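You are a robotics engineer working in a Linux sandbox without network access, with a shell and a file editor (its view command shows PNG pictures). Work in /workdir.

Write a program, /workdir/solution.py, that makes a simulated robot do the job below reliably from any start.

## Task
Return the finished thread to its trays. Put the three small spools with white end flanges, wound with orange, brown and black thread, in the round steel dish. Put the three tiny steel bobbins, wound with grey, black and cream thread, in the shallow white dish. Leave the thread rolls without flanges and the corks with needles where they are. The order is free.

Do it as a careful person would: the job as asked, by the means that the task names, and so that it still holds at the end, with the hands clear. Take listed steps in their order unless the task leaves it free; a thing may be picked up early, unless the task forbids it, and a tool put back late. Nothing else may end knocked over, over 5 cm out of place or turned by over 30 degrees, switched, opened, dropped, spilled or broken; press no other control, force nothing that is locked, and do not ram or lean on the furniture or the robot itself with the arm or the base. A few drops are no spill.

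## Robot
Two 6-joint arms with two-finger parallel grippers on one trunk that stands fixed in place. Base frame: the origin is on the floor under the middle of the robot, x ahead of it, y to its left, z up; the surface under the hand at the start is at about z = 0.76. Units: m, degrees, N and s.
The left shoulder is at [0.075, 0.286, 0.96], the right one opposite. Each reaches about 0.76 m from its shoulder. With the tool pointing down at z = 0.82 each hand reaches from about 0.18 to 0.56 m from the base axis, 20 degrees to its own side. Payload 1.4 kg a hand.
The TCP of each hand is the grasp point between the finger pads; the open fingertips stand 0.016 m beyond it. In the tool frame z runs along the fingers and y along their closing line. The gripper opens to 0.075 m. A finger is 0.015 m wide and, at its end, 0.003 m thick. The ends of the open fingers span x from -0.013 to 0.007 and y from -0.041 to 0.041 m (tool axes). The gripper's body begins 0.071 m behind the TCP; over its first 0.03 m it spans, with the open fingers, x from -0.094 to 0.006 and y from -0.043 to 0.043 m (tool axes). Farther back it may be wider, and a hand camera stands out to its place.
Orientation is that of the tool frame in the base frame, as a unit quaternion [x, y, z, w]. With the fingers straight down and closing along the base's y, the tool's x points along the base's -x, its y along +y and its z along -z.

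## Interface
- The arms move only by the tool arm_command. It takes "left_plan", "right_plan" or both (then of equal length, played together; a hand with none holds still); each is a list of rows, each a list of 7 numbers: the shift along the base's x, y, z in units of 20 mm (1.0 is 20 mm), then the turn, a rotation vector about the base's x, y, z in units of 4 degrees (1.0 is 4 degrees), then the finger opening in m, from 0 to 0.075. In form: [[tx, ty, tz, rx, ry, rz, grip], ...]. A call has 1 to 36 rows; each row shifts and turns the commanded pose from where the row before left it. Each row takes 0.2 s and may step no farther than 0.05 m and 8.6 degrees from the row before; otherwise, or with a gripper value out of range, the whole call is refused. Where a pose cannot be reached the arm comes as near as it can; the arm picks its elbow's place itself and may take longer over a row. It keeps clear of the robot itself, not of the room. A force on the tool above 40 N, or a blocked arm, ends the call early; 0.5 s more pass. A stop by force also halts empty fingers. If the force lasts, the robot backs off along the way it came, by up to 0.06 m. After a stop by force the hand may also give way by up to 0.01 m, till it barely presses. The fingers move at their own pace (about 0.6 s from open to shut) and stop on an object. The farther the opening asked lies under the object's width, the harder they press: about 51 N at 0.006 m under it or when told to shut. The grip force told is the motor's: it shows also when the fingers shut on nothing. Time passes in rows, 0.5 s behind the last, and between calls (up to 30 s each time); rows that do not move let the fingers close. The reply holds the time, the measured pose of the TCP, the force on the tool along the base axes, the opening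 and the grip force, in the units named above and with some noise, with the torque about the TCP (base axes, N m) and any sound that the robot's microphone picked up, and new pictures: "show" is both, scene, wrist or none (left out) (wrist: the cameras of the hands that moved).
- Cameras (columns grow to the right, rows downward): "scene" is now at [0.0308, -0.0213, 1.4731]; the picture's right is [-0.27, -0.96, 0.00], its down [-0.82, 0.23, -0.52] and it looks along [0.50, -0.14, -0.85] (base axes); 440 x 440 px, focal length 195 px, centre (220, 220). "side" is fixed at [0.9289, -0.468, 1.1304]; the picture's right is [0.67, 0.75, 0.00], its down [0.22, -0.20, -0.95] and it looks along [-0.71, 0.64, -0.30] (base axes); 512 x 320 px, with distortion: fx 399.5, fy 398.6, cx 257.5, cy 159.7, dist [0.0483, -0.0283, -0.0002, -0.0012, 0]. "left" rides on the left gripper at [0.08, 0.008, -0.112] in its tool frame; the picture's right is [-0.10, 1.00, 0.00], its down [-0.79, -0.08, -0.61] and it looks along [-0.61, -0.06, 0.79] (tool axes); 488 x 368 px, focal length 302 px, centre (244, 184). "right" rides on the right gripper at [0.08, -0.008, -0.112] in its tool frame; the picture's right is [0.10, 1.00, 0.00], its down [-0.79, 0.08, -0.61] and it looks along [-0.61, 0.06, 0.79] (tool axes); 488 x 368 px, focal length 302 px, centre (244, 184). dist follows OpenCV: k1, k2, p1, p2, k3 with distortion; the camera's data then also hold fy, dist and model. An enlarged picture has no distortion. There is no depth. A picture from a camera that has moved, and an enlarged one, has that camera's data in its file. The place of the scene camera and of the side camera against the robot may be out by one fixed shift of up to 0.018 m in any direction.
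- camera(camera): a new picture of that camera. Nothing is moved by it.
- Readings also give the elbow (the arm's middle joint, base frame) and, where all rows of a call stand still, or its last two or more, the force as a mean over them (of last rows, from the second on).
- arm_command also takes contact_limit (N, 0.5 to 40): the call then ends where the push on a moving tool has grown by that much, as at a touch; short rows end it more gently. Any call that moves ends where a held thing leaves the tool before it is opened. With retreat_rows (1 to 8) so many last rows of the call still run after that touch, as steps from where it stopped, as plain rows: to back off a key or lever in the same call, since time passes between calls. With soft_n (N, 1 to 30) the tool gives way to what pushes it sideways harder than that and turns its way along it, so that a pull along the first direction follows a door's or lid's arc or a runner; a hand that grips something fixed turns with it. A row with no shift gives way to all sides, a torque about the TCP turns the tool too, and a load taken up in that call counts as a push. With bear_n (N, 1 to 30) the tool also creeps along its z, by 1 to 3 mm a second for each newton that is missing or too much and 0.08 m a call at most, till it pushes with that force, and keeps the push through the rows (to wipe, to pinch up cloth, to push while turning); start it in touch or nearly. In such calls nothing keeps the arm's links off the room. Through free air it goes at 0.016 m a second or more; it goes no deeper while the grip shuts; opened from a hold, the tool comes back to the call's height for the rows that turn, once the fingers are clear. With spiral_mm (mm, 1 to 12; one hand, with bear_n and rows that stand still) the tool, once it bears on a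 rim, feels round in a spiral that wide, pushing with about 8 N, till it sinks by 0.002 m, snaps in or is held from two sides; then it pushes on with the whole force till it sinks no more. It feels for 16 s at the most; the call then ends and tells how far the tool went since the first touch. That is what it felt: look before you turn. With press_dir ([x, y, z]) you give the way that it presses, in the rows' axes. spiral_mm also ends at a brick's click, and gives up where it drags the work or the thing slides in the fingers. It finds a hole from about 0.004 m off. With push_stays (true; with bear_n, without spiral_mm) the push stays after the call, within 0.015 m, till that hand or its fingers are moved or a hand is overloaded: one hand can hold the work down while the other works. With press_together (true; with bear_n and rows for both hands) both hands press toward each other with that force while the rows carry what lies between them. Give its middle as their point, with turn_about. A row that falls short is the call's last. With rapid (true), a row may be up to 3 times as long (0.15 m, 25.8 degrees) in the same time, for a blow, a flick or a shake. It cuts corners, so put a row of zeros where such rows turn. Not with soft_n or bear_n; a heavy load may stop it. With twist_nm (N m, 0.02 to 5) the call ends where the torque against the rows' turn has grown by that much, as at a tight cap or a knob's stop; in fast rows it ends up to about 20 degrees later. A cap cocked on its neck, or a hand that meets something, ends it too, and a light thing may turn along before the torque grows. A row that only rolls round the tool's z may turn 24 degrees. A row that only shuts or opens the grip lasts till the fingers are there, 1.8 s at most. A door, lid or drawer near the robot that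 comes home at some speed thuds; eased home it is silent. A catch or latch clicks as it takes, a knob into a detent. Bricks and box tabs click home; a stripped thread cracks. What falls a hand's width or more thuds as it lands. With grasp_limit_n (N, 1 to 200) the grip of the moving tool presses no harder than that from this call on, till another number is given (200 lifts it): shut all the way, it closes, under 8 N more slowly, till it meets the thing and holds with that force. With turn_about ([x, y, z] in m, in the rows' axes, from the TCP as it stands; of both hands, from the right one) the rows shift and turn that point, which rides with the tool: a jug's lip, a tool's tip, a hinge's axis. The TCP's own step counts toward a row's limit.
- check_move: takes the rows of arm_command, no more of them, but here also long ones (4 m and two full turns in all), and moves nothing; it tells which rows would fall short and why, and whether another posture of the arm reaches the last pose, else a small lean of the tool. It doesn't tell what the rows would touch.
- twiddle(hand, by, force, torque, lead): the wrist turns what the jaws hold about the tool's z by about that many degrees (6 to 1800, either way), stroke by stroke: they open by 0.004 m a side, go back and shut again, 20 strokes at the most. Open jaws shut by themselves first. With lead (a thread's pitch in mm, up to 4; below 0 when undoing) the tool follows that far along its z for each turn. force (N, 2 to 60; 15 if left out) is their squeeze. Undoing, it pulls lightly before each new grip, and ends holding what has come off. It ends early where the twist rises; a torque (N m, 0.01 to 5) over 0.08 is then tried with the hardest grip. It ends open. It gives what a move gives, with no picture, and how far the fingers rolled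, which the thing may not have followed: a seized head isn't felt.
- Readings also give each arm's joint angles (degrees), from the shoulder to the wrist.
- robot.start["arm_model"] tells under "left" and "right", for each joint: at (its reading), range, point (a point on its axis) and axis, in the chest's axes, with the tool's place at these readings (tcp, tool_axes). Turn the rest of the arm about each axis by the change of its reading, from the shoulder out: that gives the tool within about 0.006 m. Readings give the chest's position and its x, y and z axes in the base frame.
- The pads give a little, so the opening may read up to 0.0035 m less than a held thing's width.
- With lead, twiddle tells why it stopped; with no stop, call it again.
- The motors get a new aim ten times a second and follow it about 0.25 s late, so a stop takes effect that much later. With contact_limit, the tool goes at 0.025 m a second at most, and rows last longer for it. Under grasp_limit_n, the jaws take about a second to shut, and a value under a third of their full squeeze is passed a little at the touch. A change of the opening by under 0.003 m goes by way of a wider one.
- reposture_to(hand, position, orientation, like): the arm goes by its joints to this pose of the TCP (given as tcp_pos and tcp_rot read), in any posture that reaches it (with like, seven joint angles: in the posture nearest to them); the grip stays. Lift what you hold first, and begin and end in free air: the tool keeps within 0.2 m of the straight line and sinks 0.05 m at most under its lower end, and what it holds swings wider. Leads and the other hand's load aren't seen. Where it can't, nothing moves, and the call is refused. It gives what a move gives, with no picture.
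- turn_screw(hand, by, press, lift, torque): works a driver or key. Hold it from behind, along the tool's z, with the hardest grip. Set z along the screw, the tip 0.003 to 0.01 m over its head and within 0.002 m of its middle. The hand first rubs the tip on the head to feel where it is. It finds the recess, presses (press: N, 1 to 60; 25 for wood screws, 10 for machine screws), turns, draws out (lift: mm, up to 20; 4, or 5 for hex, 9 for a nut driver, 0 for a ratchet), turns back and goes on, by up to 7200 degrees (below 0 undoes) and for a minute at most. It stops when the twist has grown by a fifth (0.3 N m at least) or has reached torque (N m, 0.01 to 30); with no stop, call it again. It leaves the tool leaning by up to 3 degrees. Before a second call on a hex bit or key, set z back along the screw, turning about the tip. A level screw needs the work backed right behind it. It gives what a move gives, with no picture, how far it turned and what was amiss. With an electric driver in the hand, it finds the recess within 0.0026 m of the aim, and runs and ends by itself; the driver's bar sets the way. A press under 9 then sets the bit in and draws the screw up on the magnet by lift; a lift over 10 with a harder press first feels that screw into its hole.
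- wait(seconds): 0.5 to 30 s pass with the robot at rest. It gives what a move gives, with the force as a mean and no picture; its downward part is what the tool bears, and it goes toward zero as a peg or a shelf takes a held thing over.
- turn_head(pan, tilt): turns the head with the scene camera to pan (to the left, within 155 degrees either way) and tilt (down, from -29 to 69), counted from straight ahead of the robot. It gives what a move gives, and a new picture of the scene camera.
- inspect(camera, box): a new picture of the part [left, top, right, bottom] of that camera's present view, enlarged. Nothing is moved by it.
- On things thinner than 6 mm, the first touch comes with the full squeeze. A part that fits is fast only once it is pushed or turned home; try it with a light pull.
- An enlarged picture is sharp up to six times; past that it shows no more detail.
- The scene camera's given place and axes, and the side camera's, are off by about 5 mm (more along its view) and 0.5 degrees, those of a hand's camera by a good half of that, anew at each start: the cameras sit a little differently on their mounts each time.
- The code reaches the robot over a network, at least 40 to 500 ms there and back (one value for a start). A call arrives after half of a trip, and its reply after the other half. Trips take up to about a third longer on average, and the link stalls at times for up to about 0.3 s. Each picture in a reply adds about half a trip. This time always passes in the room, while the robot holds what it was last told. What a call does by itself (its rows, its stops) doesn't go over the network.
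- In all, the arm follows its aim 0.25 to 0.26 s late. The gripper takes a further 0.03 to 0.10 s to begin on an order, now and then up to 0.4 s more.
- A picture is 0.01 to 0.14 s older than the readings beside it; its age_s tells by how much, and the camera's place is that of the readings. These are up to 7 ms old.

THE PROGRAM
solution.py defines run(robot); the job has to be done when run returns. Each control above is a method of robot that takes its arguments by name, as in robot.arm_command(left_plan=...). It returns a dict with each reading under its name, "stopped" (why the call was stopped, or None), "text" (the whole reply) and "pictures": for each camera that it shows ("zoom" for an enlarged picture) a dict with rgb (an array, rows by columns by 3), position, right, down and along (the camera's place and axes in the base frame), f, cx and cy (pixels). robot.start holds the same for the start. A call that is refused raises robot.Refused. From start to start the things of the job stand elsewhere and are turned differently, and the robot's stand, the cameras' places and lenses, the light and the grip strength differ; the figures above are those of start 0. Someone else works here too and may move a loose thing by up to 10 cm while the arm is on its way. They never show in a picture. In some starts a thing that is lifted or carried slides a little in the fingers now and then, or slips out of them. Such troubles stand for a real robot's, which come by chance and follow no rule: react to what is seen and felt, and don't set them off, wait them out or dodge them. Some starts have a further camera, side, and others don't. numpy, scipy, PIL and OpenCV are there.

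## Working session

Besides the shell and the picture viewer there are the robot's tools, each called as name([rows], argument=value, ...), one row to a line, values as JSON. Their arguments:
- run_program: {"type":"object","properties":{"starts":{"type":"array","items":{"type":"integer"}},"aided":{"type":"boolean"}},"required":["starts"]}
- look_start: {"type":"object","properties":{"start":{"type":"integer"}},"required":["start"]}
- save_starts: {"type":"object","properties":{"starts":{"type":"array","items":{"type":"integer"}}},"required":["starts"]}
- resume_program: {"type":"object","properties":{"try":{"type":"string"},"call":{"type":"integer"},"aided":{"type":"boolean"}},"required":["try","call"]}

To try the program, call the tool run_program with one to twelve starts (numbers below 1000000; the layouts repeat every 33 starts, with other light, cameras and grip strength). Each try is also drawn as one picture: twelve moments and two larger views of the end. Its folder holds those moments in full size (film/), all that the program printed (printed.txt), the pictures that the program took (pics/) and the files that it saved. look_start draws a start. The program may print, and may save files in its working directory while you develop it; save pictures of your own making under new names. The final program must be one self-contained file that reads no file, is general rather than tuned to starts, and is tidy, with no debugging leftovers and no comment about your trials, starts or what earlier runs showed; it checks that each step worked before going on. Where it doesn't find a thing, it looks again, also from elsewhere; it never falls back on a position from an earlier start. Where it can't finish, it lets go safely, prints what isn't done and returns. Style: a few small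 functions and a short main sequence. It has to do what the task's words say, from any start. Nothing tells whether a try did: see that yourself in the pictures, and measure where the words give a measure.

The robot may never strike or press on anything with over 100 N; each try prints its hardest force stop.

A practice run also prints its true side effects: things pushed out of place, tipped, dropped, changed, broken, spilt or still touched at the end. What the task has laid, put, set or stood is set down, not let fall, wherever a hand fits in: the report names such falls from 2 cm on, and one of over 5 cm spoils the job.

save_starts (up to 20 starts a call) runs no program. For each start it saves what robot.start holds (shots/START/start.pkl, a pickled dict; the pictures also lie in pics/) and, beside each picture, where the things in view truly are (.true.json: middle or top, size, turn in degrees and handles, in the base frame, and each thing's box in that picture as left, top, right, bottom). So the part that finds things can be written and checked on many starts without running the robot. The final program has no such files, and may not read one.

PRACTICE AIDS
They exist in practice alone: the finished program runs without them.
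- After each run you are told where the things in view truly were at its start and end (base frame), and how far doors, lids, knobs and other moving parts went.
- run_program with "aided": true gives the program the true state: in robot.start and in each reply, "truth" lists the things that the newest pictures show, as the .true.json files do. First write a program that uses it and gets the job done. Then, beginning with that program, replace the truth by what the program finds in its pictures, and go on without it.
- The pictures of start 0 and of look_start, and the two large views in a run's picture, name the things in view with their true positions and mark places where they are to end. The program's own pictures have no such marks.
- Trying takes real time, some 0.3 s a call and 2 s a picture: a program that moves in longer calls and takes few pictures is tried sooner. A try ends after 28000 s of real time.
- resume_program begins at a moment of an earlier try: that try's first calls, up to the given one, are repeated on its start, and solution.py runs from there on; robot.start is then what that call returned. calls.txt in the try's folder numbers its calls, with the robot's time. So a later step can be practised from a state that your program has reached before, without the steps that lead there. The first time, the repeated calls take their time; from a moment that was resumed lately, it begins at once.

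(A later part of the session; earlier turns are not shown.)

```bash
cd /workdir && sed -n 420,1000p core.py
```

```text
        self.points = tops[0].at_height(pixels, TABLE + self.heights)
        self.flat = tops[0].at_height(pixels, TABLE + 0.015)
        self.dishes = {kind: find_dish(dish, tops) for kind, dish in HOME.items()}
        self.reels = []
        bumps = cv2.morphologyEx(self.heights, cv2.MORPH_TOPHAT, np.ones((45, 45)))
        self.find_reels(SPOOL, blur(self.heights, 6) > 0.014)
        self.find_reels(BOBBIN, (blur(bumps, 3) > 0.005) & (blur(self.heights, 3) < 0.028))

    def find_reels(self, kind, allowed):
        guesses = [self.grounded(guess) for guess in candidates(kind, self.tops[0], 20, allowed)]
        fits = [fitted(guess, self.tops) for guess in guesses]
        self.debug = getattr(self, "debug", []) + list(zip(guesses, fits))
        for guess, reel in zip(guesses, fits):
            reel.score = guess.score * np.mean([top.support(reel) for top in self.tops])
        found = []
        for reel in sorted(fits, key=lambda reel: -reel.score):
            if reel.score > (2.5 if self.at_home(reel) else 3.9) and not any(other.covers(reel.centre, 0.003) for other in self.reels + found):
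                found.append(self.grounded(reel))
        self.reels += found[:COUNT]

    def grounded(self, reel):
        """The reel shifted along the line of sight till it rests on the table or in the dish that it is seen in."""
        top, floor = self.tops[0], TABLE
        if abs(reel.axis[2]) < 0.25 or abs(reel.axis[2]) > 0.95:
            reel = replace(reel, axis=unit(reel.axis * [1, 1, 0]) if abs(reel.axis[2]) < 0.25 else UP)
        floor += sum(dish.kind.floor[1] for dish in self.dishes.values() if dish.covers(reel.centre, 0))
        return replace(reel, centre=top.at_height(top.project(reel.centre), floor + reel.extent(UP)))

    def at_home(self, reel):
        dish = self.dishes[reel.kind]
        return norm((reel.centre - dish.centre)[:2]) < dish.kind.radius - 0.01

    def strays(self):
        return [reel for reel in self.reels if not self.at_home(reel)]

    def room(self, without=None):
        """The free room between the known things and the rest of the relief, rid of its specks."""
        surfaces = {thing: thing.surface(VOXEL / 2) for thing in (*self.dishes.values(), *self.reels)}
        heights = ndimage.percentile_filter((self.heights * self.tops[0].uncovered(surfaces.values(), 4))[::2, ::2], 33, 7)
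        solid = heights > 0.003
        clutter = self.tops[0].at_height(2 * np.argwhere(solid)[:, ::-1], TABLE + heights[solid])
        surfaces.pop(without, None)
        return Room(np.concatenate([clutter, *surfaces.values()]))

    @cached_property
    def landmarks(self):
        grey = np.log(self.tops[0].rgb.mean(axis=2, dtype=np.float32) + 40)
        corners = cv2.goodFeaturesToTrack(blur(grey, 1), 1500, 0.002, 9, mask=np.uint8(self.trust > 0.55), blockSize=9)
        return corners[:, 0].astype(int)

    def sightings(self, view, ground, shrink, half, reach):
        """Landmarks of the map and the pixels where the view shows them, sought within reach of where they should be."""
        pixels = np.float32(view.project(ground[::shrink, ::shrink]))
        usable = sample(view.clear, pixels) > 0.9
        seen = texture(sample(blur(view.rgb, 0.4 * shrink), pixels)) * usable
        known = texture(blur(self.tops[0].rgb, 0.4 * shrink)[::shrink, ::shrink])
        points, spots = [], []
        for col, row in self.landmarks // shrink:
            if usable[row, col]:
                patch, window = (cv2.getRectSubPix(image, (2 * size + 1,) * 2, (float(col), float(row)))
                                 for image, size in ((known, half), (seen, half + reach)))
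                scores = cv2.matchTemplate(window, patch, cv2.TM_CCORR) / np.sum(patch ** 2)
                _, best, _, at = cv2.minMaxLoc(scores)
                if best > 0.35:
                    points.append(self.points[row * shrink, col * shrink])
                    spots.append(np.add(at, (col, row)) - reach + 0.5)
        if len(points) < 12:
            raise Trouble("the hand's camera does not know this place")
        return np.array(points), np.float64(sample(pixels, np.array(spots)))

    def located(self, view):
        """A hand's view at its true place, and how many landmarks bear that out."""
        view, first = resected(view, *self.sightings(view, self.flat, 2, 10, 35), 8)
        view, count = resected(view, *self.sightings(view, self.points, 1, 11, 12), 3)
        view, last = resected(view, *self.sightings(view, self.points, 1, 9, 4), 2)
        self.counts = first, count, last
        return view, count


def resected(view, points, pixels, tolerance):
    """The view placed so that as many of the points as possible fall on their pixels."""
    local = (points - view.eye) @ view.pose[:3, :3]
    ok, turn, shift, kept = cv2.solvePnPRansac(local, (pixels - view.centre) / view.f, np.eye(3), None, iterationsCount=3000,
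                                               reprojectionError=tolerance / view.f, confidence=0.9999, flags=cv2.SOLVEPNP_AP3P)
    if not ok or len(kept) < 10:
        raise Trouble("the hand's camera does not know this place")

    def placed(x):
        return replace(view, pose=view.pose @ twist(x))

    def misses(x, kept):
        return np.r_[(placed(x).project(points[kept]) - pixels[kept]).ravel(), x[:3] / 0.1, x[3:] / 0.02]

    x = least_squares(misses, np.zeros(6), args=(kept.ravel(),), x_scale=0.01).x
    x = least_squares(misses, x, args=(slice(None),), loss="cauchy", f_scale=tolerance / 3, x_scale=0.01).x
    return placed(x), np.sum(norm(placed(x).project(points) - pixels) < tolerance)


# ---------------------------------------------------------------- planning

def gripper_parts(opening, step=0.005):
    """Points over the two fingers, the body and the camera, in tool axes."""
    z = np.arange(0.016, -0.062, -step)
    back, thickness = (np.interp(z, FINGER_SECTIONS[:, 0], FINGER_SECTIONS[:, i]) for i in (1, 2))
    finger = np.concatenate([subdivided(np.array([(0.006, 0, h), (0.006, t, h), (b, t, h), (b, 0, h)]), step + t / 2)
                             for h, b, t in zip(z, back, thickness)]) + [0, opening / 2, 0]
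    body = np.mgrid[-0.1:0.012:9j, -0.048:0.048:7j, -0.11:-0.066:2j].reshape(3, -1).T
    camera = np.mgrid[0.072:0.108:3j, -0.022:0.022:3j, -0.14:-0.107:2j].reshape(3, -1).T
    return finger, finger * [1, -1, 1], body, camera


SHUT = np.concatenate(gripper_parts(0))
SPREAD = np.concatenate(gripper_parts(1)) - SHUT


def gripper(opening):
    return SHUT + np.multiply.outer(opening, SPREAD)


class Room:
    """How far each place over the table is from the nearest obstacle; below zero inside one."""

    def __init__(self, points):
        self.shape = np.r_[np.array(MAP_SHAPE) * PIXEL / VOXEL, 60].astype(int)
        self.relief = np.zeros(self.shape[:2], np.float32)
        np.maximum.at(self.relief, self.cells(points)[:2], points[:, 2] - TABLE)
        layers = []
        for z in (np.arange(self.shape[2]) + 0.5) * VOXEL:
            beside = (cv2.distanceTransform(np.uint8(self.relief < z), cv2.DIST_L2, 5) - 0.5) * VOXEL
            layer = np.where(self.relief < z, beside, z - self.relief)
            layers.append(np.minimum(layer, layers[-1] + 1.5 * VOXEL) if layers else layer)
        self.distances = np.float32(np.dstack(layers))

    def cells(self, points):
        index = (points - [*MAP_CORNER, TABLE]) / [-VOXEL, -VOXEL, VOXEL]
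        return tuple(np.moveaxis(index.astype(int).clip(0, self.shape - 1), -1, 0))

    def clearance(self, points):
        return self.distances[self.cells(points)].min(axis=-1)

    def risk(self, pose, opening):
        """The cost of bringing the fingers to a pose, or away from it."""
        return tight(np.min([self.clearance(carried(backed(pose, d), gripper(opening))) for d in (0, 0.025)], axis=0))


def beyond(value, limit, scale):
    return (np.maximum(value - limit, 0) / scale) ** 2


def tight(clearance):
    return beyond(0.009, clearance, 0.004)


@dataclass
class Plan:
    pose: np.ndarray
    opening: float
    cost: float


def plan_grasp(hand, room, reel, yaw):
    """The best way to take the reel with the hand turned to about this yaw."""
    height = reel.extent(UP)
    bite = min(height - 0.002, 0.011)
    sizes = np.array([2 * reel.kind.radius, reel.kind.length])

    def plan(x):
        pose = np.r_[reel.centre, yaw, 0, 0] + x[..., :3] @ np.eye(3, 6, 3)
        tool = attitude(pose)
        pose[..., :3] -= tool @ [-0.002, 0, 0.016 - bite]
        width = 2 * reel.extent(tool[..., 1])
        opening = np.minimum(width + 0.014 + x[..., 3].clip(-0.008), 0.075)
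        lift = (reel.centre[2] - height + 0.0015 - carried(pose, gripper(opening))[..., 2].min(axis=-1)).clip(0)
        pose = raised(pose, lift)
        facing = np.abs(tool[..., 1] @ reel.axis)
        askew = np.minimum(facing ** 2, 1 - facing ** 2) / 0.2 ** 2
        cost = (room.risk(pose, opening) + tight((opening - width) / 2) + (opening - width) / 0.04 + hand.strain(raised(backed(pose, 0.03), 0.04))
                + askew + (lift / (0.4 * height)) ** 2 + (x[..., 1] / 0.4) ** 2 + (x[..., 2] / 0.6) ** 2 + 3 * width / sizes.min() - 3)
        return Plan(pose, opening, cost)

    return plan(best_of(lambda x: -plan(x).cost, [0.4, 0.25, 0.35, 0.004])[0])


def plan_release(hand, scene, room, load, site):
    """The best way to set the load, given in tool axes, down on the floor of a site."""
    radius, floor = site.kind.floor[0], site.centre[2] - site.kind.length / 2 + site.kind.floor[1]
    opening = min(2 * load.extent(np.eye(3)[1]) + 0.008, 0.075)
    hull = load.surface(0.4 * load.kind.radius)
    others = [(reel.centre - site.centre)[:2] for reel in scene.reels if site.covers(reel.centre, 0)]

    def plan(x):
        pose = np.r_[site.centre, 0, 0, 0] + x * [1, 1, 0, 1, 1, 1]
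        tool = attitude(pose)
        pose[..., :3] -= tool @ load.centre
        lowest = [carried(pose, points)[..., 2].min(axis=-1) - floor for points in (hull, gripper(opening))]
        lift = np.abs(x[..., 2]) + 0.002 - np.minimum(*lowest)
        pose = raised(pose, lift)
        slope = np.abs((tool @ load.axis)[..., 2])
        cost = (0.5 * room.risk(pose, opening) + tight(room.clearance(carried(pose, hull)) + 0.003)
                + hand.strain(raised(pose, 0.06)) + ((lowest[0] + lift) / 0.006) ** 2
                + np.minimum(slope ** 2, 1 - slope ** 2) * load.kind.length / 0.005 + norm(x[..., 4:]) ** 2
                + beyond(norm(x[..., :2]), radius - load.kind.radius, 0.002) + 6 * (0.6 - norm(x[..., :2]) / radius).clip(0))
        if len(others) == 1:
            cost += norm(x[..., :2] - others[0]) / 0.01 - 2.5 * load.kind.radius / 0.01
        return Plan(pose, opening, cost)

    return plan(best_of(lambda x: -plan(x).cost, [radius / 2.5, radius / 2.5, 0.004, 1.2, 0.35, 0.3], 1000, 12)[0])


def in_hand(reel, pose):
    tool = attitude(pose)
    return replace(reel, centre=(reel.centre - pose[:3]) @ tool * [1, 0, 1], axis=reel.axis @ tool)


def choose_grasp(scene, room, hands, reel, failed):
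    """The hand and grasp that make taking the reel and putting it in its dish the easiest."""
    options = []
    heading = np.arctan2(reel.axis[1], reel.axis[0] + 1e-9) % (np.pi / 2)
    for hand in hands:
        for yaw in heading + np.arange(-2, 2) * np.pi / 2:
            grasp = plan_grasp(hand, room, reel, yaw)
            grasp.cost += 3 * sum(norm((pose - grasp.pose)[:4] * [1, 1, 1, 0.03]) < 0.015 for pose in failed)
            options.append((hand, grasp))
    options = sorted(options, key=lambda option: option[1].cost)[:5]
    costs = [grasp.cost + min(plan_release(hand, scene, room, in_hand(reel, grasp.pose), scene.dishes[reel.kind]).cost, AWKWARD)
             for hand, grasp in options]
    return options[np.argmin(costs)]


# ---------------------------------------------------------------- moving

class Hand:
    """An arm and its gripper. Poses are true ones: the readings, corrected by what the hand's camera saw."""

    def __init__(self, robot, side):
        self.robot, self.side, self.reading = robot, side, robot.start
        self.shoulder = np.r_[robot.start["arm_model"][side]["point"][0][:2], 0] + robot.start["chest position"]
        self.offset, self.skew = np.zeros(3), Rotation.identity()
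        self.opening, self.load = self.width, None
        self.mount = self.find_mount(View.of(robot.start["pictures"][side]))

    @property
    def width(self):
        return min(self.reading[f"{self.side}_gripper_width"], 0.075)

    @property
    def tool(self):
        rotation = self.skew * Rotation.from_quat(self.reading[f"{self.side}_tcp_rot"])
        return frame(rotation.as_matrix(), self.offset + self.reading[f"{self.side}_tcp_pos"])

    @property
    def pose(self):
        return np.r_[self.tool[:3, 3], Rotation.from_matrix(self.tool[:3, :3] @ DOWN).as_euler("ZXY")]

    def find_mount(self, view):
        """Where the camera sits on the tool, from where it sees the fingers."""
        view = view.moved(np.linalg.inv(self.tool))
        edge = segments(subdivided(FINGER_EDGE + [0, self.width / 2, 0], 0.002))
        edges = np.r_[edge, edge * [1, -1, 1]]
        shift, _ = best_of(lambda x: view.agreement(edges + x[:, None]), [0.003] * 3, 1500)
        return frame(position=-shift) @ view.pose

    def stretch(self, pose):
        """The arm's span, the wrist's roll and the arm's outward direction at a pose."""
        tool = attitude(pose)
        wrist = pose[..., :3] + tool @ [-0.044, 0, -0.1664] - self.shoulder
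        outward = unit(wrist * [1, 1, 0])
        aside = np.cross(UP, outward)
        hinge = unit(np.cross(aside, tool[..., 2]))
        span = norm(wrist - 0.074 * np.cross(hinge, aside) - 0.02 * outward)
        return span, np.arccos(np.sum(hinge * tool[..., 0], axis=-1).clip(-1, 1)), outward

    def strain(self, pose):
        span, roll, _ = self.stretch(pose)
        return (beyond(span, 0.47, 0.025) + beyond(span, 0.495, 0.003)
                + beyond(roll, 1.83, 0.05) + beyond(np.abs(pose[..., 3]), 2.6, 0.05))

    def reachable(self, path):
        """The path, drawn in where it would overstretch the arm."""
        span, _, outward = self.stretch(path)
        return path - (span - 0.505).clip(0)[:, None] * outward @ np.eye(3, 6)

    def command(self, rows, **options):
        plan = {f"{self.side}_plan": [[*map(float, row), float(self.opening)] for row in rows]}
        self.reading = self.robot.arm_command(**plan, grasp_limit_n=20, **options)
        if self.load and self.width < 0.003:
            self.load = None
            raise Trouble("the fingers are empty")
        if self.reading["stopped"]:
            raise Trouble(f"the {self.side} arm was stopped: {self.reading['stopped']}")

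    def grip(self, opening):
        self.opening = opening
        self.command(np.zeros((3, 6)))

    def move(self, *goals, step=0.03):
        """Go through the goals, and end with a fading wiggle that frees the joints from their friction."""
        scale = np.repeat([1, 0.3], 3)
        path = subdivided(np.array([self.pose, *goals]) * scale, step) / scale
        path[1:] = self.reachable(path[1:])
        turns = Rotation.from_matrix(attitude(path[1:]) @ np.swapaxes(attitude(path[:-1]), 1, 2))
        outward = self.stretch(path[-1])[2]
        wiggle = np.outer(np.diff([0, 0, 1.1, -1.1, 0.85, -0.7, 0.55, -0.4, 0]), WIGGLE @ [outward, np.cross(UP, outward), UP])
        rows = np.r_[np.c_[np.diff(path[:, :3], axis=0), turns.as_rotvec(degrees=True)], wiggle] / np.repeat([0.02, 4], 3)
        for first in range(0, len(rows), 36):
            self.command(rows[first:first + 36])

    def shift(self, goal, tolerance=0.002, tries=2):
        """Go slowly to the goal without turning; tells what is still missing."""
        for _ in range(tries):
            if norm((goal - self.pose)[:3]) > tolerance:
                self.move(np.r_[goal[:3], self.pose[3:]], step=0.008)
        return (goal - self.pose)[:3]

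    def travel(self, room, goal):
        """Rise as far as needed to clear what is on the way, then go over the goal."""
        body = np.concatenate([gripper(max(self.width, self.opening)), *self.held()])
        path = np.linspace(self.pose, goal, 25)
        path[:, 2] = max(goal[2], self.pose[2])
        while room.clearance(carried(self.reachable(path), body)).min() < 0.025 and path[0, 2] < TABLE + 0.14:
            path = raised(path, 0.005)
        self.shift(path[0], 0.008)
        self.move(path[-1])
        if norm((self.pose - path[-1])[:3]) > 0.04:
            raise Trouble(f"the {self.side} arm does not get there")

    def held(self):
        return [self.load.surface(0.005)] if self.load else []

    def park(self):
        """Go up and aside, out of the head's view."""
        rest = np.array([0.33, np.copysign(0.37, self.shoulder[1]), TABLE + 0.13, 0, 0, 0])
        if norm((self.pose - rest)[:3]) > 0.04:
            self.shift(backed(self.pose, 0.03), tries=1)
            self.move(np.r_[self.pose[:2], max(self.pose[2], rest[2]), self.pose[3:]], rest)
        if norm((self.pose - rest)[:3]) > 0.04:
            self.reading = self.robot.reposture_to(hand=self.side, position=raised(rest, 0.02)[:3].tolist(), orientation=[0, 1, 0, 0])

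    def correct(self, tool):
        """Take this for the tool's true frame, unless the readings cannot be that far out."""
        offset = self.offset + (tool - self.tool)[:3, 3]
        skew = Rotation.from_matrix(tool[:3, :3] @ self.tool[:3, :3].T) * self.skew
        if norm(offset) > 0.03 or skew.magnitude() > np.radians(10):
            raise Trouble("the hand's camera does not know this place")
        self.offset, self.skew = offset, skew

    def look(self, scene):
        """Take a picture and correct the hand's pose by the landmarks in it; tells whether there were enough."""
        self.command(np.zeros((1, 6)), show="wrist")
        view = replace(View.of(self.reading["pictures"][self.side]), pose=self.mount)
        view.clear = view.uncovered([*gripper_parts(self.width)[:3], *self.held()], 7)
        sure = False
        scene.counts = None
        with suppress(Trouble):
            located, count = scene.located(view.moved(self.tool))
            if count >= 35:
                self.correct(located.pose @ np.linalg.inv(self.mount))
                sure = True
        return view.moved(self.tool), sure

    def aim_at(self, scene, thing):
        """Make sure that the thing is where the head saw it, and correct the hand's place by its outline."""
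        view, sure = self.look(scene)
        seen = fitted(thing, [view], *((0.003, 0.0005) if sure else (0.006, 0.003)), tries=2000)
        if view.support(seen) < 0.2:
            raise Trouble(f"the {thing.kind.name} is not where it was")
        self.correct(frame(position=thing.centre - seen.centre) @ self.tool)


def pick_up(scene, room, hand, reel, grasp):
    near = backed(grasp.pose, 0.03)
    hand.opening = grasp.opening
    hand.travel(room, raised(near, 0.04))
    for height in (0.04, 0.01):
        hand.move(raised(near, height))
        hand.aim_at(scene, reel)
    hand.shift(backed(grasp.pose, 2 * reel.extent(UP) + 0.002), 0.0015)
    hand.aim_at(scene, reel)
    hand.shift(backed(grasp.pose, 2 * reel.extent(UP)), 0.0025)
    if norm(hand.shift(grasp.pose)) > 0.008:
        raise Trouble(f"the fingers do not get down to the {reel.kind.name}")
    hand.load = in_hand(reel, hand.pose)
    hand.grip(0)


def put_down(scene, room, hand):
    dish = scene.dishes[hand.load.kind]
    release = plan_release(hand, scene, room, hand.load, dish)
    hand.travel(room, raised(release.pose, 0.04))
    hand.aim_at(scene, dish)
    hand.move(np.r_[release.pose[:2], hand.pose[2] - 0.005, release.pose[3:]])
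    hand.shift(raised(release.pose, 0.025), 0.003)
    hand.aim_at(scene, dish)
    if norm(hand.shift(release.pose, 0.005, tries=1)) > 0.016:
        raise Trouble(f"the {hand.load.kind.name} does not get down")
    hand.load = None
    hand.grip(min(hand.width + 0.009, 0.075))


def run(robot):
    head, hands = Head(robot), [Hand(robot, side) for side in ("left", "right")]
    failed = []
    for _ in range(ROUNDS):
        try:
            for hand in hands:
                hand.park()
            scene = head.survey(*OUTLOOKS[0])
            hand = max(hands, key=lambda hand: bool(hand.load))
            if hand.load:
                room = scene.room()
            elif scene.strays():
                reel = min(scene.strays(), key=lambda reel: (reel.kind != SPOOL, reel.centre[0]))
                room = scene.room(reel)
                hand, grasp = choose_grasp(scene, room, hands, reel, failed)
                failed.append(grasp.pose)
                pick_up(scene, room, hand, reel, grasp)
            else:
                break
            put_down(scene, room, hand)
        except Trouble as trouble:
            print(trouble)
```

```bash
cd /workdir && cat harness.py ed.py kp.py t21.py replay.py; ls runs
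```

```text
# ================================================================ DEV HARNESS
import pickle as _pk, time as _time, traceback as _tb
np.set_printoptions(precision=1, suppress=True, linewidth=200)
_run = run
_STATE = dict(n=0, t=0, out=None)
def _say(*a):
    print('[%d %.0fs]' % (_STATE['n'], _STATE['t']), *a, file=_STATE['out'], flush=True)
def _p(pose): return np.r_[pose[:2] * 1e3, (pose[2] - TABLE) * 1e3, np.degrees(pose[3:])]
class _Rec:
    def __init__(s, robot):
        s.r, s.start, s.Refused, s.f = robot, robot.start, robot.Refused, open('log.pkl', 'wb')
        s.dump('start', {}, robot.start)
    def dump(s, name, kw, r):
        if isinstance(r, dict):
            r = dict(r); r['pictures'] = {k: {a: b for a, b in v.items() if a != 'rgb'} for k, v in r.get('pictures', {}).items()}
            _STATE['t'] = r.get('time_s', _STATE['t'])
        _pk.dump((name, kw, r), s.f); s.f.flush()
    def __getattr__(s, name):
        def call(**kw):
            _STATE['n'] += 1
            try: r = getattr(s.r, name)(**kw)
            except s.r.Refused as e:
                s.dump(name, kw, str(e)); _say('REFUSED', e); raise
            s.dump(name, kw, r)
            if r.get('stopped') or 'sound' in r['text'] or 'short' in r['text']: _say('NOTE', r.get('stopped'), [l for l in r['text'].split('\n') if 'sound' in l or 'short' in l])
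            return r
        return call
def _wrap(owner, name, after):
    f = owner[name] if isinstance(owner, dict) else getattr(owner, name)
    def g(*a, **k):
        r = f(*a, **k); after(r, *a, **k); return r
    owner.__setitem__(name, g) if isinstance(owner, dict) else setattr(owner, name, g)
def _th(t): return '%s%s%s %.2f' % (t.kind.name[:2], _p(np.r_[t.centre]), 'U' if abs(t.axis[2]) > .9 else '%d/%d' % (np.degrees(np.arctan2(t.axis[1], t.axis[0])) % 180, np.degrees(np.arcsin(t.axis[2]))), t.score)
_wrap(Head, 'survey', lambda r, *a: _say('SCENE', a[1:], ' | '.join(_th(t) for t in [*r.dishes.values(), *r.reels])))
_wrap(globals(), 'choose_grasp', lambda r, *a: _say('GRASP', r[0].side, _p(r[1].pose), 'open %.0f cost %.1f' % (r[1].opening * 1e3, r[1].cost)))
_wrap(globals(), 'plan_release', lambda r, h, *a: h.load and _say('RELEASE', _p(r.pose), 'cost %.1f' % r.cost))
_wrap(Hand, 'look', lambda r, h, *a: _say('  look', a[0].counts and [int(c) for c in a[0].counts], 'off', h.offset * 1e3, 'skew', h.skew.as_rotvec(degrees=True), 'at', _p(h.pose)))
_wrap(Hand, 'shift', lambda r, h, g, *a, **k: _say('  shift z%.0f' % ((g[2] - TABLE) * 1e3), (_p(h.pose) - _p(g))[:3], 'F', h.reading[h.side + '_force']))
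_wrap(Hand, 'grip', lambda r, h, o: _say('  grip %.1f -> %.1f' % (o * 1e3, h.width * 1e3), _p(h.pose)))
_wrap(globals(), 'fitted', lambda r, t, v, *a, **k: v[0].clear is not None and _say('  fit', t.kind.name, (r.centre - t.centre) * 1e3, '%.2f %.2f' % (r.score, v[0].support(r))))
_wrap(Trouble, '__init__', lambda r, s, *a: 'know this' in a[0] or _say('TROUBLE', *a))
def _plain(t): return t and (t.kind.name, t.centre, t.axis, t.score)
def _keep(*a): _pk.dump(a, _STATE['keep']); _STATE['keep'].flush()
_wrap(Head, 'survey', lambda r, *a: _keep('scene', _STATE['n'], [(cv2.imencode('.png', t.rgb)[1], t.pose, t.f, t.centre) for t in r.tops], [_plain(t) for t in [*r.dishes.values(), *r.reels]]))
_aim = Hand.aim_at
def _aim_at(h, scene, thing, *a, **k):
    _keep('aim', _STATE['n'] + 1, h.side, h.mount, h.offset, h.skew.as_rotvec(), _plain(h.load), _plain(thing))
    return _aim(h, scene, thing, *a, **k)
Hand.aim_at = _aim_at
def run(robot):
    _STATE['keep'] = open('keep.pkl', 'wb')
    _STATE['out'] = open('dev.txt', 'w')
    try: _run(_Rec(robot))
    except Exception: print(_tb.format_exc())
def edit(*pairs,f='core.py'):
    s=open(f).read()
    for a,b in zip(pairs[::2],pairs[1::2]):
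        assert s.count(a)==1,(s.count(a),a)
        s=s.replace(a,b)
    open(f,'w').write(s)
def between(a,b,new,f='core.py'):
    s=open(f).read();assert s.count(a)==1,(s.count(a),a);i=s.index(a);j=s.index(b,i+1) if b else len(s)
    open(f,'w').write(s[:i]+new+s[j:])
from rl import *
from core import *
import core,sys,time
from mont import mont
np.set_printoptions(precision=1,suppress=True,linewidth=200)
KN={k.name:k for k in (SPOOL,BOBBIN,STEEL_DISH,WHITE_DISH,BARE_TABLE)}
TK={'thread spool':SPOOL,'bobbin':BOBBIN,'bobbin dish':STEEL_DISH,'button dish':WHITE_DISH}
def th(t): return t and Thing(KN[t[0]],*t[1:])
def keeps(d):
    f=open(d+'/keep.pkl','rb')
    while True:
        try:yield pickle.load(f)
        except EOFError:return
def tops_of(k): return [View(cv2.imdecode(t[0],1),*t[1:]) for t in k[2]]
def aims(run):
    d,L=load(run)
    for k in keeps(d):
        if k[0]=='scene': sc=k;continue
        _,n,side,mount,off,skew,ld,thing=k
        if n>=len(L) or side not in L[n][2]['pictures']: continue
        h=Hand.__new__(Hand);h.side,h.reading,h.mount,h.offset,h.skew,h.load=side,pic(L,n),mount,off,Rotation.from_rotvec(skew),th(ld)
        h.command=lambda *a,**k:None;h.shoulder=np.array([.06,.3 if side=='left' else -.3,.96])
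        yield n,sc,h,th(thing)
def view_of(h):
    view=replace(View.of(h.reading['pictures'][h.side]),pose=h.mount)
    view.clear=view.uncovered([*gripper_parts(h.width)[:3],*h.held()],7)
    return view.moved(h.tool)
def draw(v,things,cols=((0,0,255),(0,255,0)),text='',sc=1):
    im=cv2.resize(v.rgb[...,::-1],None,fx=sc,fy=sc,interpolation=cv2.INTER_CUBIC)
    if v.clear is not None: cv2.drawContours(im,[c*sc for c in cv2.findContours(np.uint8(v.clear),cv2.RETR_LIST,cv2.CHAIN_APPROX_SIMPLE)[0]],-1,(255,100,0),1)
    for t,c in zip(things,list(cols)+[cols[-1]]*20):
        for p in v.drawn(t.outline(v.eye))[0]: cv2.circle(im,tuple(int(x) for x in p*sc),1,c,-1)
    cv2.putText(im,text,(4,im.shape[0]-8),0,.55,(0,255,255),1)
    return im
def truth(L,a,b):
    T={}
    for n in range(max(a,0),b+1):
        for t in L[n][2].get('truth',[]):
            if t['name'] in TK: T[t['name'],tuple(np.round(np.array(t['centre'])/.004))]=t
    o=[]
    for t in T.values():
        y=np.radians(t['yaw']+90);tl=np.radians(t['tilt'])
        o.append(Thing(TK[t['name']],np.array(t['centre']),np.array([np.cos(y)*np.sin(tl),np.sin(y)*np.sin(tl),np.cos(tl)])))
    return o
from kp import *
ims=[]
for a in sys.argv[1:]:
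    run,ns=a.split(':');ns=list(map(int,ns.split(',')))
    for n,k,h,t in aims(run):
        if n in ns:
            sc=Scene.__new__(Scene);sc.tops=tops=tops_of(k);hh,sc.trust=height_map(tops);sc.heights=hh.clip(0)*(sc.trust>.45)
            px=np.dstack(np.indices(MAP_SHAPE)[::-1])+.5;sc.points=tops[0].at_height(px,TABLE+sc.heights);sc.flat=tops[0].at_height(px,TABLE+.015)
            v,sure=h.look(sc);seen=fitted(t,[v],*((0.003, 0.0005) if sure else (0.006, 0.003)), tries=2000)
            ims.append(draw(v,[t,seen],text=f'{run} {n} {sure} {np.degrees(h.pose[3:]).round()}'))
mont(ims,'v/a.png',3)
"""Replays a logged run through its own solution.py and stores what each look saw."""
import sys,os,types,pickle,io
from rl import *
class End(BaseException):pass
class Fake:
    class Refused(Exception):pass
    def __init__(s,L): s.L,s.n=L,0;s.start=pic(L,0)
    def __getattr__(s,name):
        def call(**kw):
            s.n+=1
            if s.n>=len(s.L) or s.L[s.n][0]!=name: raise End
            return pic(s.L,s.n)
        return call
if __name__=='__main__':
    cv2.setNumThreads(1)
    for run in sys.argv[1:]:
        os.chdir('/workdir');d,L=load(run)
        for _,_,r in L:
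            for v in r['pictures'].values(): v['file']='/workdir/'+v['file']
        m=types.ModuleType('sol');sys.modules['sol']=m
        src=open(d+'/solution.py').read();src=src[:src.index('# ================================================================ DEV')]
        exec(src+open('harness.py').read(),m.__dict__)
        os.chdir(d)
        try:m.run(Fake(L))
        except End:print('diverged')
003_start0
004_start1
005_start14
005_start15
005_start19
005_start20
005_start23
005_start27
005_start30
005_start8
006_start0
007_start0
007_start14
007_start27
008_start8
009_start0
009_start27
010_start0
010_start20
010_start27
010_start8
```

```bash
cd /workdir && cat rl.py mont.py t16.py; cut -c1-260 runs/010_start0/dev.txt
```

```text
import pickle,glob,cv2,numpy as np
def load(run):
    d=glob.glob(f'runs/{run}')[0];f=open(d+'/log.pkl','rb');L=[]
    while True:
        try:L.append(pickle.load(f))
        except EOFError:break
    files={k:iter(sorted(glob.glob(f'{d}/pics/*_{k}.png'),key=lambda p:int(p.split('/')[-1].split('_')[0]))) for k in('left','right','scene','side','zoom')}
    for _,_,r in L:
        if isinstance(r,dict):
            for k,v in r['pictures'].items(): v['file']=next(files[k],None)
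    return d,L
def pic(L,n):
    r=dict(L[n][2]);r['pictures']={k:dict(v,rgb=cv2.imread(v['file'])[...,::-1].copy()) for k,v in r['pictures'].items()}
    return r
import cv2,sys,numpy as np
def mont(files,out,cols,scale=1.0):
    ims=[cv2.imread(f) if isinstance(f,str) else f for f in files]
    ims=[cv2.resize(i,None,fx=scale,fy=scale,interpolation=cv2.INTER_CUBIC if scale>1 else cv2.INTER_AREA) for i in ims]
    h=max(i.shape[0] for i in ims);w=max(i.shape[1] for i in ims)
    rows=(len(ims)+cols-1)//cols
    M=np.zeros((rows*h,cols*w,3),np.uint8)
    for k,i in enumerate(ims):
        M[k//cols*h:k//cols*h+i.shape[0],k%cols*w:k%cols*w+i.shape[1]]=i
    cv2.imwrite(out,M)
if __name__=='__main__':
    mont(sys.argv[4:],sys.argv[1],int(sys.argv[2]),float(sys.argv[3]))
from t13 import *
class R: pass
for s in map(int,sys.argv[1:]):
    tops,T=pickle.load(open(f'v/gt{s}.pkl','rb'));t0=time.time();sc=Scene([View(*t) for t in tops]);TH=truth_things(T)
    print('start',s,round(time.time()-t0,1))
    r=R();r.start=pickle.load(open(f'shots/{s}/start.pkl','rb'));hands=[Hand(r,h) for h in('left','right')]
    print(' false',[(f.kind.name[0],round(float(g.score),1),round(float(f.score),2)) for g,f in sc.debug if g.score*f.score>3.5 and not any(t.covers(f.centre,.003) for t in TH if t.kind.thread)])
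    for reel in sorted(sc.strays(),key=lambda reel: (reel.kind != SPOOL, reel.centre[0])):
        th=min(TH,key=lambda t:norm(t.centre-reel.centre))
        t0=time.time();room=sc.room(reel);t1=time.time();hand,g=choose_grasp(sc,room,hands,reel,[]);t2=time.time()
        load=in_hand(reel,g.pose);rel=plan_release(hand,sc,room,load,sc.dishes[reel.kind])
        new=replace(reel,centre=carried(rel.pose,load.centre[None])[0],axis=attitude(rel.pose)@load.axis)
        print(' ',reel.kind.name[0],(reel.centre-th.centre)*1e3,hand.side[0],np.degrees(g.pose[3:]).round(),'op %.0f cost %.1f cl %.1f'%(g.opening*1e3,g.cost,1e3*room.clearance(carried(g.pose,gripper(g.opening)))),'|',((new.centre-sc.dishes[reel.kind].centre)*1e3).round(),np.degrees(rel.pose[3:]).round(),'cost %.1f cl %.1f %.1f str %.1f'%(rel.cost,1e3*room.clearance(carried(rel.pose,gripper(rel.opening))),1e3*room.clearance(new.surface(.003)),hand.strain(raised(rel.pose,.06))),'t %.1f %.1f'%(t1-t0,t2-t1))
        sc.reels[sc.reels.index(reel)]=new
[1 3s]   shift z264 [-0.2  0.2  0.5] F [1.0, -1.7, 0.7]
[3 11s]   shift z263 [-0.7 -0.9  1.4] F [-0.7, 0.0, 0.6]
[22 21s] SCENE (40, 58) st[452.4  82.4  21. ]U 0.50 | wh[586.5  62.4  12. ]U 0.80 | sp[457.1 -50.1  17. ]173/0 9.36 | sp[378.4 -51.1  17. ]173/0 8.21 | sp[522.1 -44.7  17. ]175/0 5.30 | bo[ 415.3 -136.8    5.5]U 7.63 | bo[ 523.2 -153.4   10.4]3/0 6.46 | bo[ 48
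[22 21s] GRASP left [376.3 -49.4  25.5  -6.7 -17.3  -3.1] open 51 cost 1.6
[22 21s]   shift z129 [0. 0. 0.] F [-0.9, 0.2, 0.6]
[25 47s]   look [105, 129, 131] off [-0.6  7.1 -7.1] skew [ 3.5 -1.   0.7] at [377.5 -32.8  85.5  -6.2 -13.5  -3.7]
[25 47s]   fit spool [-0.6  0.9  0.4] 0.63 0.55
[27 51s]   look [105, 89, 104] off [-0.3  6.3 -8.2] skew [ 3.5 -0.6  0.6] at [375.9 -40.6  63.4  -6.8 -17.4  -3. ]
[27 51s]   fit spool [-0.5  0.8  0.2] 0.62 0.59
[29 57s]   shift z60 [ 0.8 -0.6  1.3] F [-3.9, 2.4, -1.4]
[30 58s]   look [105, 100, 117] off [-1.3  6.4 -7.7] skew [ 3.4 -0.6  0.4] at [377.  -38.3  62.1  -7.  -17.4  -2.6]
[30 58s]   fit spool [-0.6  1.3  0.4] 0.59 0.56
[31 61s]   shift z58 [-0.1  2.2 -0.5] F [1.7, -1.0, 0.3]
[33 67s]   shift z25 [-0.8 -0.1 -2. ] F [2.6, -2.5, 0.2]
[34 69s]   grip 0.0 -> 32.9 [375.9 -49.7  23.3  -6.9 -17.7  -2.6]
[34 69s] RELEASE [482.1  68.8  40.4  58.1 -15.2  -6. ] cost 0.5
[35 73s]   shift z85 [-0.3  1.1 -1.1] F [7.8, -5.3, -0.8]
[37 79s]   look [58, 68, 75] off [-3.6  5.7 -5.2] skew [ 2.9 -0.   0.5] at [479.4  68.4  89.5  57.1 -16.8  -8.8]
[37 79s]   fit steel dish [-1.8 -0.3  0.3] 0.71 0.22
[39 85s]   shift z65 [-0.6 -0.9  2. ] F [0.4, -0.7, 0.6]
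[40 86s]   look [45, 46, 46] off [-3.8  7.3 -3.9] skew [2.1 0.4 0.2] at [479.5  69.3  68.9  58.1 -15.3  -5.3]
[40 86s]   fit steel dish [-2.2  0.2  1.1] 0.64 0.32
[41 89s]   shift z40 [ 2.8 -0.9 -1.1] F [1.3, -1.0, 0.2]
[42 91s]   grip 41.9 -> 42.1 [484.8  68.   39.2  58.1 -15.8  -5.2]
[43 94s]   shift z68 [-1.8  1.4 -1.3] F [-7.3, 3.0, 0.1]
[62 106s] SCENE (40, 58) st[452.4  82.7  21. ]U 0.36 | wh[586.4  62.4  12. ]U 0.79 | sp[457.1 -50.   17. ]173/0 8.47 | sp[522.1 -44.8  17. ]176/0 6.22 | sp[484.3  68.2  31. ]58/0 5.29 | bo[ 415.4 -136.8    5.5]U 7.84 | bo[ 523.  -153.4   10.4]3/0 7.67 | bo[ 48
[62 106s] GRASP right [454.7 -50.5  21.8  -6.2   8.3  -3.1] open 50 cost 0.6
[62 106s]   shift z128 [0. 0. 0.] F [-2.9, 0.8, -0.1]
[65 128s]   look [147, 129, 129] off [-3.4 -0.1 -2. ] skew [-1.3 -0.2  1.3] at [450.5 -55.2  86.7  -4.9   6.7  -2.9]
[65 128s]   fit spool [ 0.1 -0.2 -0.5] 0.71 0.64
[67 132s]   look [106, 88, 84] off [-3.9  1.  -2.1] skew [-1.3 -0.2  1.5] at [452.5 -52.8  60.6  -5.7   8.   -3.2]
[67 132s]   fit spool [ 0.  -0.3 -0.4] 0.72 0.58
[69 138s]   shift z57 [-1.9 -0.1 -2.3] F [-6.2, -3.1, -0.6]
[70 139s]   look [89, 75, 74] off [-3.6 -0.1 -2.4] skew [-1.4 -0.3  1.2] at [453.1 -57.9  54.8  -6.1   8.   -3.2]
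[70 139s]   fit spool [ 0.1 -0.1 -0.5] 0.71 0.57
[72 144s]   shift z55 [ 1.2  0.7 -2.5] F [-2.7, -1.0, 0.4]
[74 150s]   shift z22 [ 0.2  0.4 -0.1] F [0.6, -0.4, 0.8]
[75 152s]   grip 0.0 -> 32.9 [454.6 -50.   21.8  -6.1   8.2  -3.2]
[75 152s] RELEASE [455.4 115.4  40.6 -48.4  23.1   3.8] cost 2.1
[76 157s]   shift z91 [ 0.5  0.3 -4.3] F [4.2, 1.1, -1.0]
[78 162s]   look [28, 20, 21] off [-3.7  0.1 -1.9] skew [-1.4 -0.3  1.2] at [455.9 115.8  96.  -48.2  23.8   3.1]
[78 162s]   fit steel dish [-4.3  2.3  6.5] 0.89 0.74
[81 170s]   shift z66 [-2.6 -1.2 -3.5] F [2.3, 2.1, -1.5]
[82 171s]   look [24, 19, 21] off [ 0.6 -2.3 -8.4] skew [-1.4 -0.3  1.2] at [453.  114.   61.9 -48.2  22.6   3.5]
[82 171s]   fit steel dish [ 0.8 -0.6 -0.4] 0.89 0.73
[83 174s]   shift z41 [0.6 1.5 1.7] F [-1.5, -0.5, 1.2]
[84 176s]   grip 41.9 -> 41.9 [455.8 117.2  42.4 -48.3  22.9   3.6]
[85 179s]   shift z70 [ 0.5 -0.4 -2.6] F [-0.8, 0.5, -0.1]
[104 192s] SCENE (40, 58) st[452.4  82.7  21. ]U 0.42 | wh[586.3  62.5  12. ]U 0.79 | sp[452.5 118.2  31. ]133/0 15.32 | sp[522.3 -44.5  17. ]176/0 7.91 | sp[484.3  68.3  31. ]58/0 5.60 | bo[ 415.4 -136.7    5.5]U 8.82 | bo[ 523.1 -153.3   10.4]4/0 7.08 | bo[ 
[104 192s] GRASP right [518.7 -44.7  21.3  -3.3   5.5 -20.3] open 52 cost 0.9
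[104 192s]   shift z134 [0. 0. 0.] F [-1.9, 1.6, -0.4]
[107 215s]   look [148, 158, 165] off [-3.2  0.5 -2.9] skew [-1.5 -0.2  1.1] at [515.2 -45.2  93.2  -3.5   5.4 -20. ]
[107 215s]   fit spool [ 0.7  0.2 -0.2] 0.70 0.62
[109 220s]   look [91, 112, 114] off [-4.   1.1 -2.8] skew [-1.4 -0.2  1.3] at [516.5 -47.1  61.5  -3.1   5.3 -20.4]
[109 220s]   fit spool [ 0.6  0.  -0.4] 0.68 0.62
[110 223s]   shift z57 [ 0.2  0.7 -0.6] F [2.6, 2.1, 0.9]
[111 224s]   look [79, 92, 99] off [-4.5  1.1 -2.7] skew [-1.4 -0.3  1.2] at [518.8 -47.4  56.2  -3.2   5.5 -20.5]
[111 224s]   fit spool [ 0.8  0.2 -0.2] 0.69 0.65
[111 224s]   shift z55 [-0.5  0.4  1.4] F [2.1, 1.7, 0.3]
[112 228s]   shift z21 [ 0.  -0.7  1.1] F [0.9, -0.1, 0.0]
[113 230s]   grip 0.0 -> 33.2 [518.7 -45.4  22.4  -3.3   5.6 -20.3]
[113 230s] RELEASE [416.2  71.9  39.5  23.5   5.7 -23.2] cost 0.8
[114 235s]   shift z89 [-0.6 -0.6 -2.6] F [1.6, 1.1, 0.0]
[116 240s]   look [55, 49, 48] off [-2.7 -1.  -3.1] skew [-2.5 -1.9  1.4] at [420.   69.3  87.   23.5   4.1 -23.7]
[116 240s]   fit steel dish [-1.2  3.9 -0.3] 0.56 0.18
[116 240s] TROUBLE the steel dish is not where it was
[117 243s]   shift z117 [1.  1.6 1.7] F [1.3, 1.0, -0.7]
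[136 255s] SCENE (40, 58) st[452.5  82.6  21. ]U 0.40 | wh[586.3  62.5  12. ]U 0.78 | sp[452.4 118.2  31. ]133/0 14.43 | sp[484.3  68.3  31. ]58/0 5.54 | bo[ 415.4 -136.8    5.5]U 7.84 | bo[ 523.1 -153.4   10.4]3/0 7.76 | bo[ 487.4 -151.3   10.4]16/0 5.35
[136 255s] RELEASE [416.9  72.8  39.   21.8   8.5 -22.2] cost 0.8
[136 255s]   shift z133 [0. 0. 0.] F [-3.7, 0.3, -1.5]
[138 272s]   look [100, 109, 122] off [-2.6 -0.7 -5. ] skew [-1.6 -0.6  1.2] at [417.1  69.8 131.1  22.3   9.4 -20.3]
[138 272s]   fit steel dish [-1.7  3.  -0.7] 0.51 0.19
[138 272s] TROUBLE the steel dish is not where it was
[139 276s]   shift z161 [ 0.4  0.9 -1.9] F [-1.3, -1.7, -0.1]
[158 287s] SCENE (40, 58) st[452.3  82.5  21. ]U 0.41 | wh[586.4  62.5  12. ]U 0.78 | sp[452.5 118.3  31. ]134/0 14.08 | sp[484.4  68.3  31. ]58/0 5.62 | bo[ 415.5 -136.8    5.5]U 7.91 | bo[ 523.  -153.4   10.4]3/0 6.60 | bo[ 487.3 -151.2   10.4]15/0 6.29
[158 287s] RELEASE [416.2  73.6  39.3  21.3   6.8 -22.9] cost 0.7
[158 287s]   shift z131 [0. 0. 0.] F [1.1, 0.3, 0.0]
[160 304s]   look [105, 113, 139] off [-2.2 -0.8 -5.2] skew [-1.7 -0.7  1. ] at [417.1  72.  132.7  21.8   6.9 -22.4]
[160 304s]   fit steel dish [-3.6 -0.7  1.7] 0.60 0.65
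[163 314s]   shift z64 [0.9 1.9 2. ] F [-4.9, -6.1, -1.0]
[164 314s]   look [56, 42, 44] off [-2.9 -0.8 -3.4] skew [-2.5 -1.8  1.4] at [413.3  74.5  70.2  22.    5.5 -23.6]
[164 314s]   fit steel dish [-0.3  3.5  0.2] 0.56 0.36
[165 318s]   shift z39 [0.2 1.7 1.1] F [1.9, 1.3, -0.1]
[166 320s]   grip 42.2 -> 41.9 [416.8  74.8  40.1  22.    5.6 -23.8]
[167 323s]   shift z70 [-0.5 -1.6 -1.9] F [0.1, -0.1, -0.2]
[186 335s] SCENE (40, 58) st[452.4  82.6  21. ]U 0.41 | wh[586.3  62.5  12. ]U 0.78 | sp[452.6 118.3  31. ]133/0 11.98 | sp[418.   78.2  31. ]21/0 6.41 | sp[484.3  68.3  31. ]59/0 5.92 | bo[ 415.4 -136.9    5.5]U 7.79 | bo[ 523.  -153.4   10.4]4/0 6.35 | bo[ 4
[186 335s] GRASP right [ 414.6 -135.    18.   -66.3   -0.    -0.2] open 38 cost 3.1
[186 335s]   shift z130 [0. 0. 0.] F [-4.2, 2.1, -1.7]
[189 357s]   look [156, 168, 178] off [-4.   1.7 -0.9] skew [-1.4 -0.6  1.4] at [ 413.2 -129.    93.4  -66.2   -0.7    1.1]
[189 357s]   fit bobbin [ 0.9 -2.2 -0.8] 0.74 0.60
[191 361s]   look [83, 95, 106] off [-4.8  1.7 -0.9] skew [-1.2 -0.5  1.6] at [ 413.9 -136.6   56.2  -66.2   -0.     0.2]
[191 361s]   fit bobbin [-0.1 -0.3 -0.1] 0.75 0.60
[192 364s]   shift z31 [-0.4 -0.6  0.4] F [-2.1, 0.5, 0.7]
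[193 365s]   look [55, 60, 63] off [-4.2  1.2 -1. ] skew [-1.3 -0.7  1.6] at [ 414.7 -136.5   31.3  -66.3   -0.1    0.1]
[193 365s]   fit bobbin [-0.1 -0.4 -0.4] 0.75 0.59
[194 368s]   shift z29 [ 1.4 -0.2  1. ] F [-1.9, -0.6, -0.2]
[195 371s]   shift z18 [-0.7 -0.8 -1.1] F [-2.5, -0.5, -0.4]
[196 373s]   grip 0.0 -> 20.3 [ 415.2 -135.6   17.   -66.2    0.1   -0. ]
[196 373s] RELEASE [565.7  45.1  25.7  38.3  -2.3 -40.8] cost 1.7
[197 377s]   shift z66 [ 0.  -0.8 -0. ] F [-2.7, -0.4, 0.7]
[199 385s]   look [11, 6, 14] off [-4.   1.6 -0.6] skew [-1.3 -0.7  1.6] at [565.5  49.   67.3  38.7  -2.7 -39.4]
[199 385s]   fit white dish [2.2 6.  3.7] 0.63 0.42
[202 393s]   shift z51 [-1.2 -0.7 -4.7] F [3.8, 3.3, 0.1]
[203 394s]   look [8, 7, 8] off [-6.2 -4.4 -4.3] skew [-1.3 -0.7  1.6] at [564.5  44.4  46.   38.3  -2.2 -40.3]
[203 394s]   fit white dish [-2.4 -2.5  2.1] 0.65 0.29
[204 398s]   shift z26 [-0.7  0.4  0.3] F [-6.6, -3.3, -0.4]
[205 399s]   grip 29.3 -> 29.0 [564.9  45.6  25.7  38.5  -2.1 -40.3]
[206 402s]   shift z56 [-0.  -1.5 -3.4] F [2.8, 1.2, 0.0]
[225 415s] SCENE (40, 58) st[452.5  82.5  21. ]U 0.41 | wh[586.3  62.5  12. ]U 0.77 | sp[452.6 118.3  31. ]133/0 12.17 | sp[484.4  68.3  31. ]58/0 5.95 | sp[417.9  78.1  31. ]21/0 5.61 | bo[ 487.5 -151.3   10.4]15/0 7.30 | bo[ 523.1 -153.4   10.4]4/0 6.52 | bo
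[225 415s] GRASP right [ 487.8 -151.6   19.5  -75.9   -1.7   17.3] open 25 cost 1.5
[225 415s]   shift z136 [0. 0. 0.] F [0.1, 0.2, 0.1]
[228 439s]   look [148, 172, 161] off [-4.3  3.1 -1.8] skew [-0.8 -0.8  1.4] at [ 485.4 -146.8   93.4  -76.1   -2.    17.8]
[228 439s]   fit bobbin [-1.1  3.   0.1] 0.92 0.38
[230 443s]   look [95, 97, 94] off [-4.   3.2 -1.2] skew [-0.9 -0.8  1.2] at [ 486.7 -147.1   62.2  -76.1   -1.4   17.5]
[230 443s]   fit bobbin [-0.1 -1.9  0.1] 0.85 0.66
[231 446s]   shift z42 [ 0.8 -0.  -1.1] F [4.1, 0.5, -1.1]
[232 447s]   look [68, 65, 73] off [-4.3  3.9 -1.2] skew [-1.1 -0.6  1.3] at [ 488.7 -152.5   41.1  -76.2   -1.9   17.6]
[232 447s]   fit bobbin [-0.3 -1.7 -0.2] 0.89 0.51
[232 447s]   shift z40 [0.7 0.6 1. ] F [-1.8, -0.7, -0.1]
[234 453s]   shift z19 [-0.   0.4  0.2] F [0.0, 0.0, 0.7]
[235 455s]   grip 0.0 -> 11.2 [ 487.7 -151.3   19.6  -75.9   -1.6   17.5]
[235 455s] RELEASE [590.8  70.9  22.6  51.3  -2.9 -50.1] cost 1.3
[236 460s]   shift z78 [-0.4 -1.6 -2.4] F [-5.7, 1.1, -0.6]
[238 468s]   look [19, 10, 21] off [-3.9  5.5 -1. ] skew [-1.1 -0.6  1.3] at [590.7  71.3  77.7  52.   -2.9 -48.4]
[238 468s]   fit white dish [1.5 7.5 5.7] 0.66 0.40
[240 474s]   shift z48 [-1.4  0.2 -0.7] F [-7.9, -4.9, 1.3]
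[241 475s]   look None off [-5.4 -2.  -6.8] skew [-1.1 -0.6  1.3] at [589.7  70.9  47.2  51.5  -2.8 -50.2]
[241 475s]   fit white dish [-3.6 -0.6  0.8] 0.58 0.43
[242 479s]   shift z23 [0.7 0.3 0.7] F [-0.5, -0.1, -0.2]
[243 480s]   grip 20.2 -> 19.7 [590.9  70.7  23.   51.6  -2.8 -50.3]
[244 484s]   shift z53 [ 0.3 -0.6 -5.9] F [5.6, 3.7, 0.0]
[263 497s] SCENE (40, 58) st[452.5  82.7  21. ]U 0.39 | wh[586.3  62.4  12. ]U 0.72 | sp[452.5 118.2  31. ]134/0 12.18 | sp[417.9  78.1  31. ]21/0 6.51 | sp[484.3  68.3  31. ]58/0 5.70 | bo[580.7  56.4  10.5]U 6.41 | bo[ 523.1 -153.4   10.4]4/0 6.28 | bo[598. 
[263 497s] GRASP right [ 523.  -151.7   18.1  -85.8    0.1    2.4] open 24 cost 0.7
[263 497s]   shift z135 [0. 0. 0.] F [-0.6, -0.3, 0.3]
[266 520s]   look [175, 181, 188] off [-4.3  2.6 -1.7] skew [-1.4 -0.4  1.4] at [ 518.9 -147.4   91.8  -85.8   -0.6    1.8]
[266 520s]   fit bobbin [-0.2  0.2  0.1] 0.85 0.80
[268 524s]   look [128, 125, 148] off [-4.8  2.8 -1.3] skew [-1.3 -0.4  1.4] at [ 521.1 -150.1   60.1  -85.7    0.1    2.7]
[268 524s]   fit bobbin [-0.4  0.2  0.1] 0.93 0.87
[269 527s]   shift z41 [ 0.8 -0.2  1. ] F [2.0, 0.0, -0.4]
[270 528s]   look [88, 97, 95] off [-5.1  3.9 -0.7] skew [-1.3 -0.4  1.4] at [ 523.  -150.7   42.5  -85.6    0.     2.8]
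[270 528s]   fit bobbin [-0.7  0.1  0.2] 1.01 0.95
[272 534s]   shift z39 [ 0.3 -0.2  2.2] F [-6.5, -0.9, -1.1]
[274 539s]   shift z18 [-0.1  1.1  0.2] F [-4.6, 0.3, 0.2]
[275 541s]   grip 0.0 -> 11.1 [ 523.9 -150.6   19.2  -85.4    0.3    2.9]
[275 541s] RELEASE [563.6  72.2  32.5 -74.2  32.    4.8] cost 3.6
[276 545s]   shift z72 [-1.6 -0.2 -2.5] F [-9.1, -2.2, -0.8]
[278 550s]   look [38, 41, 42] off [-3.6  0.2 -5. ] skew [-2.5 -0.3  0.2] at [566.6  68.3  73.5 -74.4  31.9   4.3]
[278 550s]   fit white dish [-0.3 -0.3  0.7] 0.90 0.81
[280 556s]   shift z57 [-0.4 -0.5 -0.2] F [-3.0, -2.3, -0.3]
[281 557s]   look [29, 37, 34] off [-4.4  2.4 -4.7] skew [-2.9  0.1  0.2] at [562.1  73.6  58.3 -73.8  30.8   4.4]
[281 557s]   fit white dish [ 1.  -0.2 -0.5] 0.95 0.87
[282 560s]   shift z32 [0.3 1.  2.3] F [-1.7, -1.0, 0.8]
[283 562s]   grip 20.1 -> 20.1 [564.1  73.4  34.8 -73.6  31.2   4.3]
[284 565s]   shift z60 [ 0.6 -2.  -7.9] F [9.2, 6.5, -1.7]
[303 578s] SCENE (40, 58) st[452.4  82.7  21. ]U 0.38 | wh[585.3  62.   12. ]U 0.70 | sp[452.6 118.3  31. ]133/0 12.10 | sp[418.   78.3  31. ]21/0 6.24 | sp[484.3  68.3  31. ]59/0 5.36 | bo[581.8  58.   10.5]U 4.37 | bo[564.4  71.7  10.5]U 3.74 | bo[589.8  79.
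```

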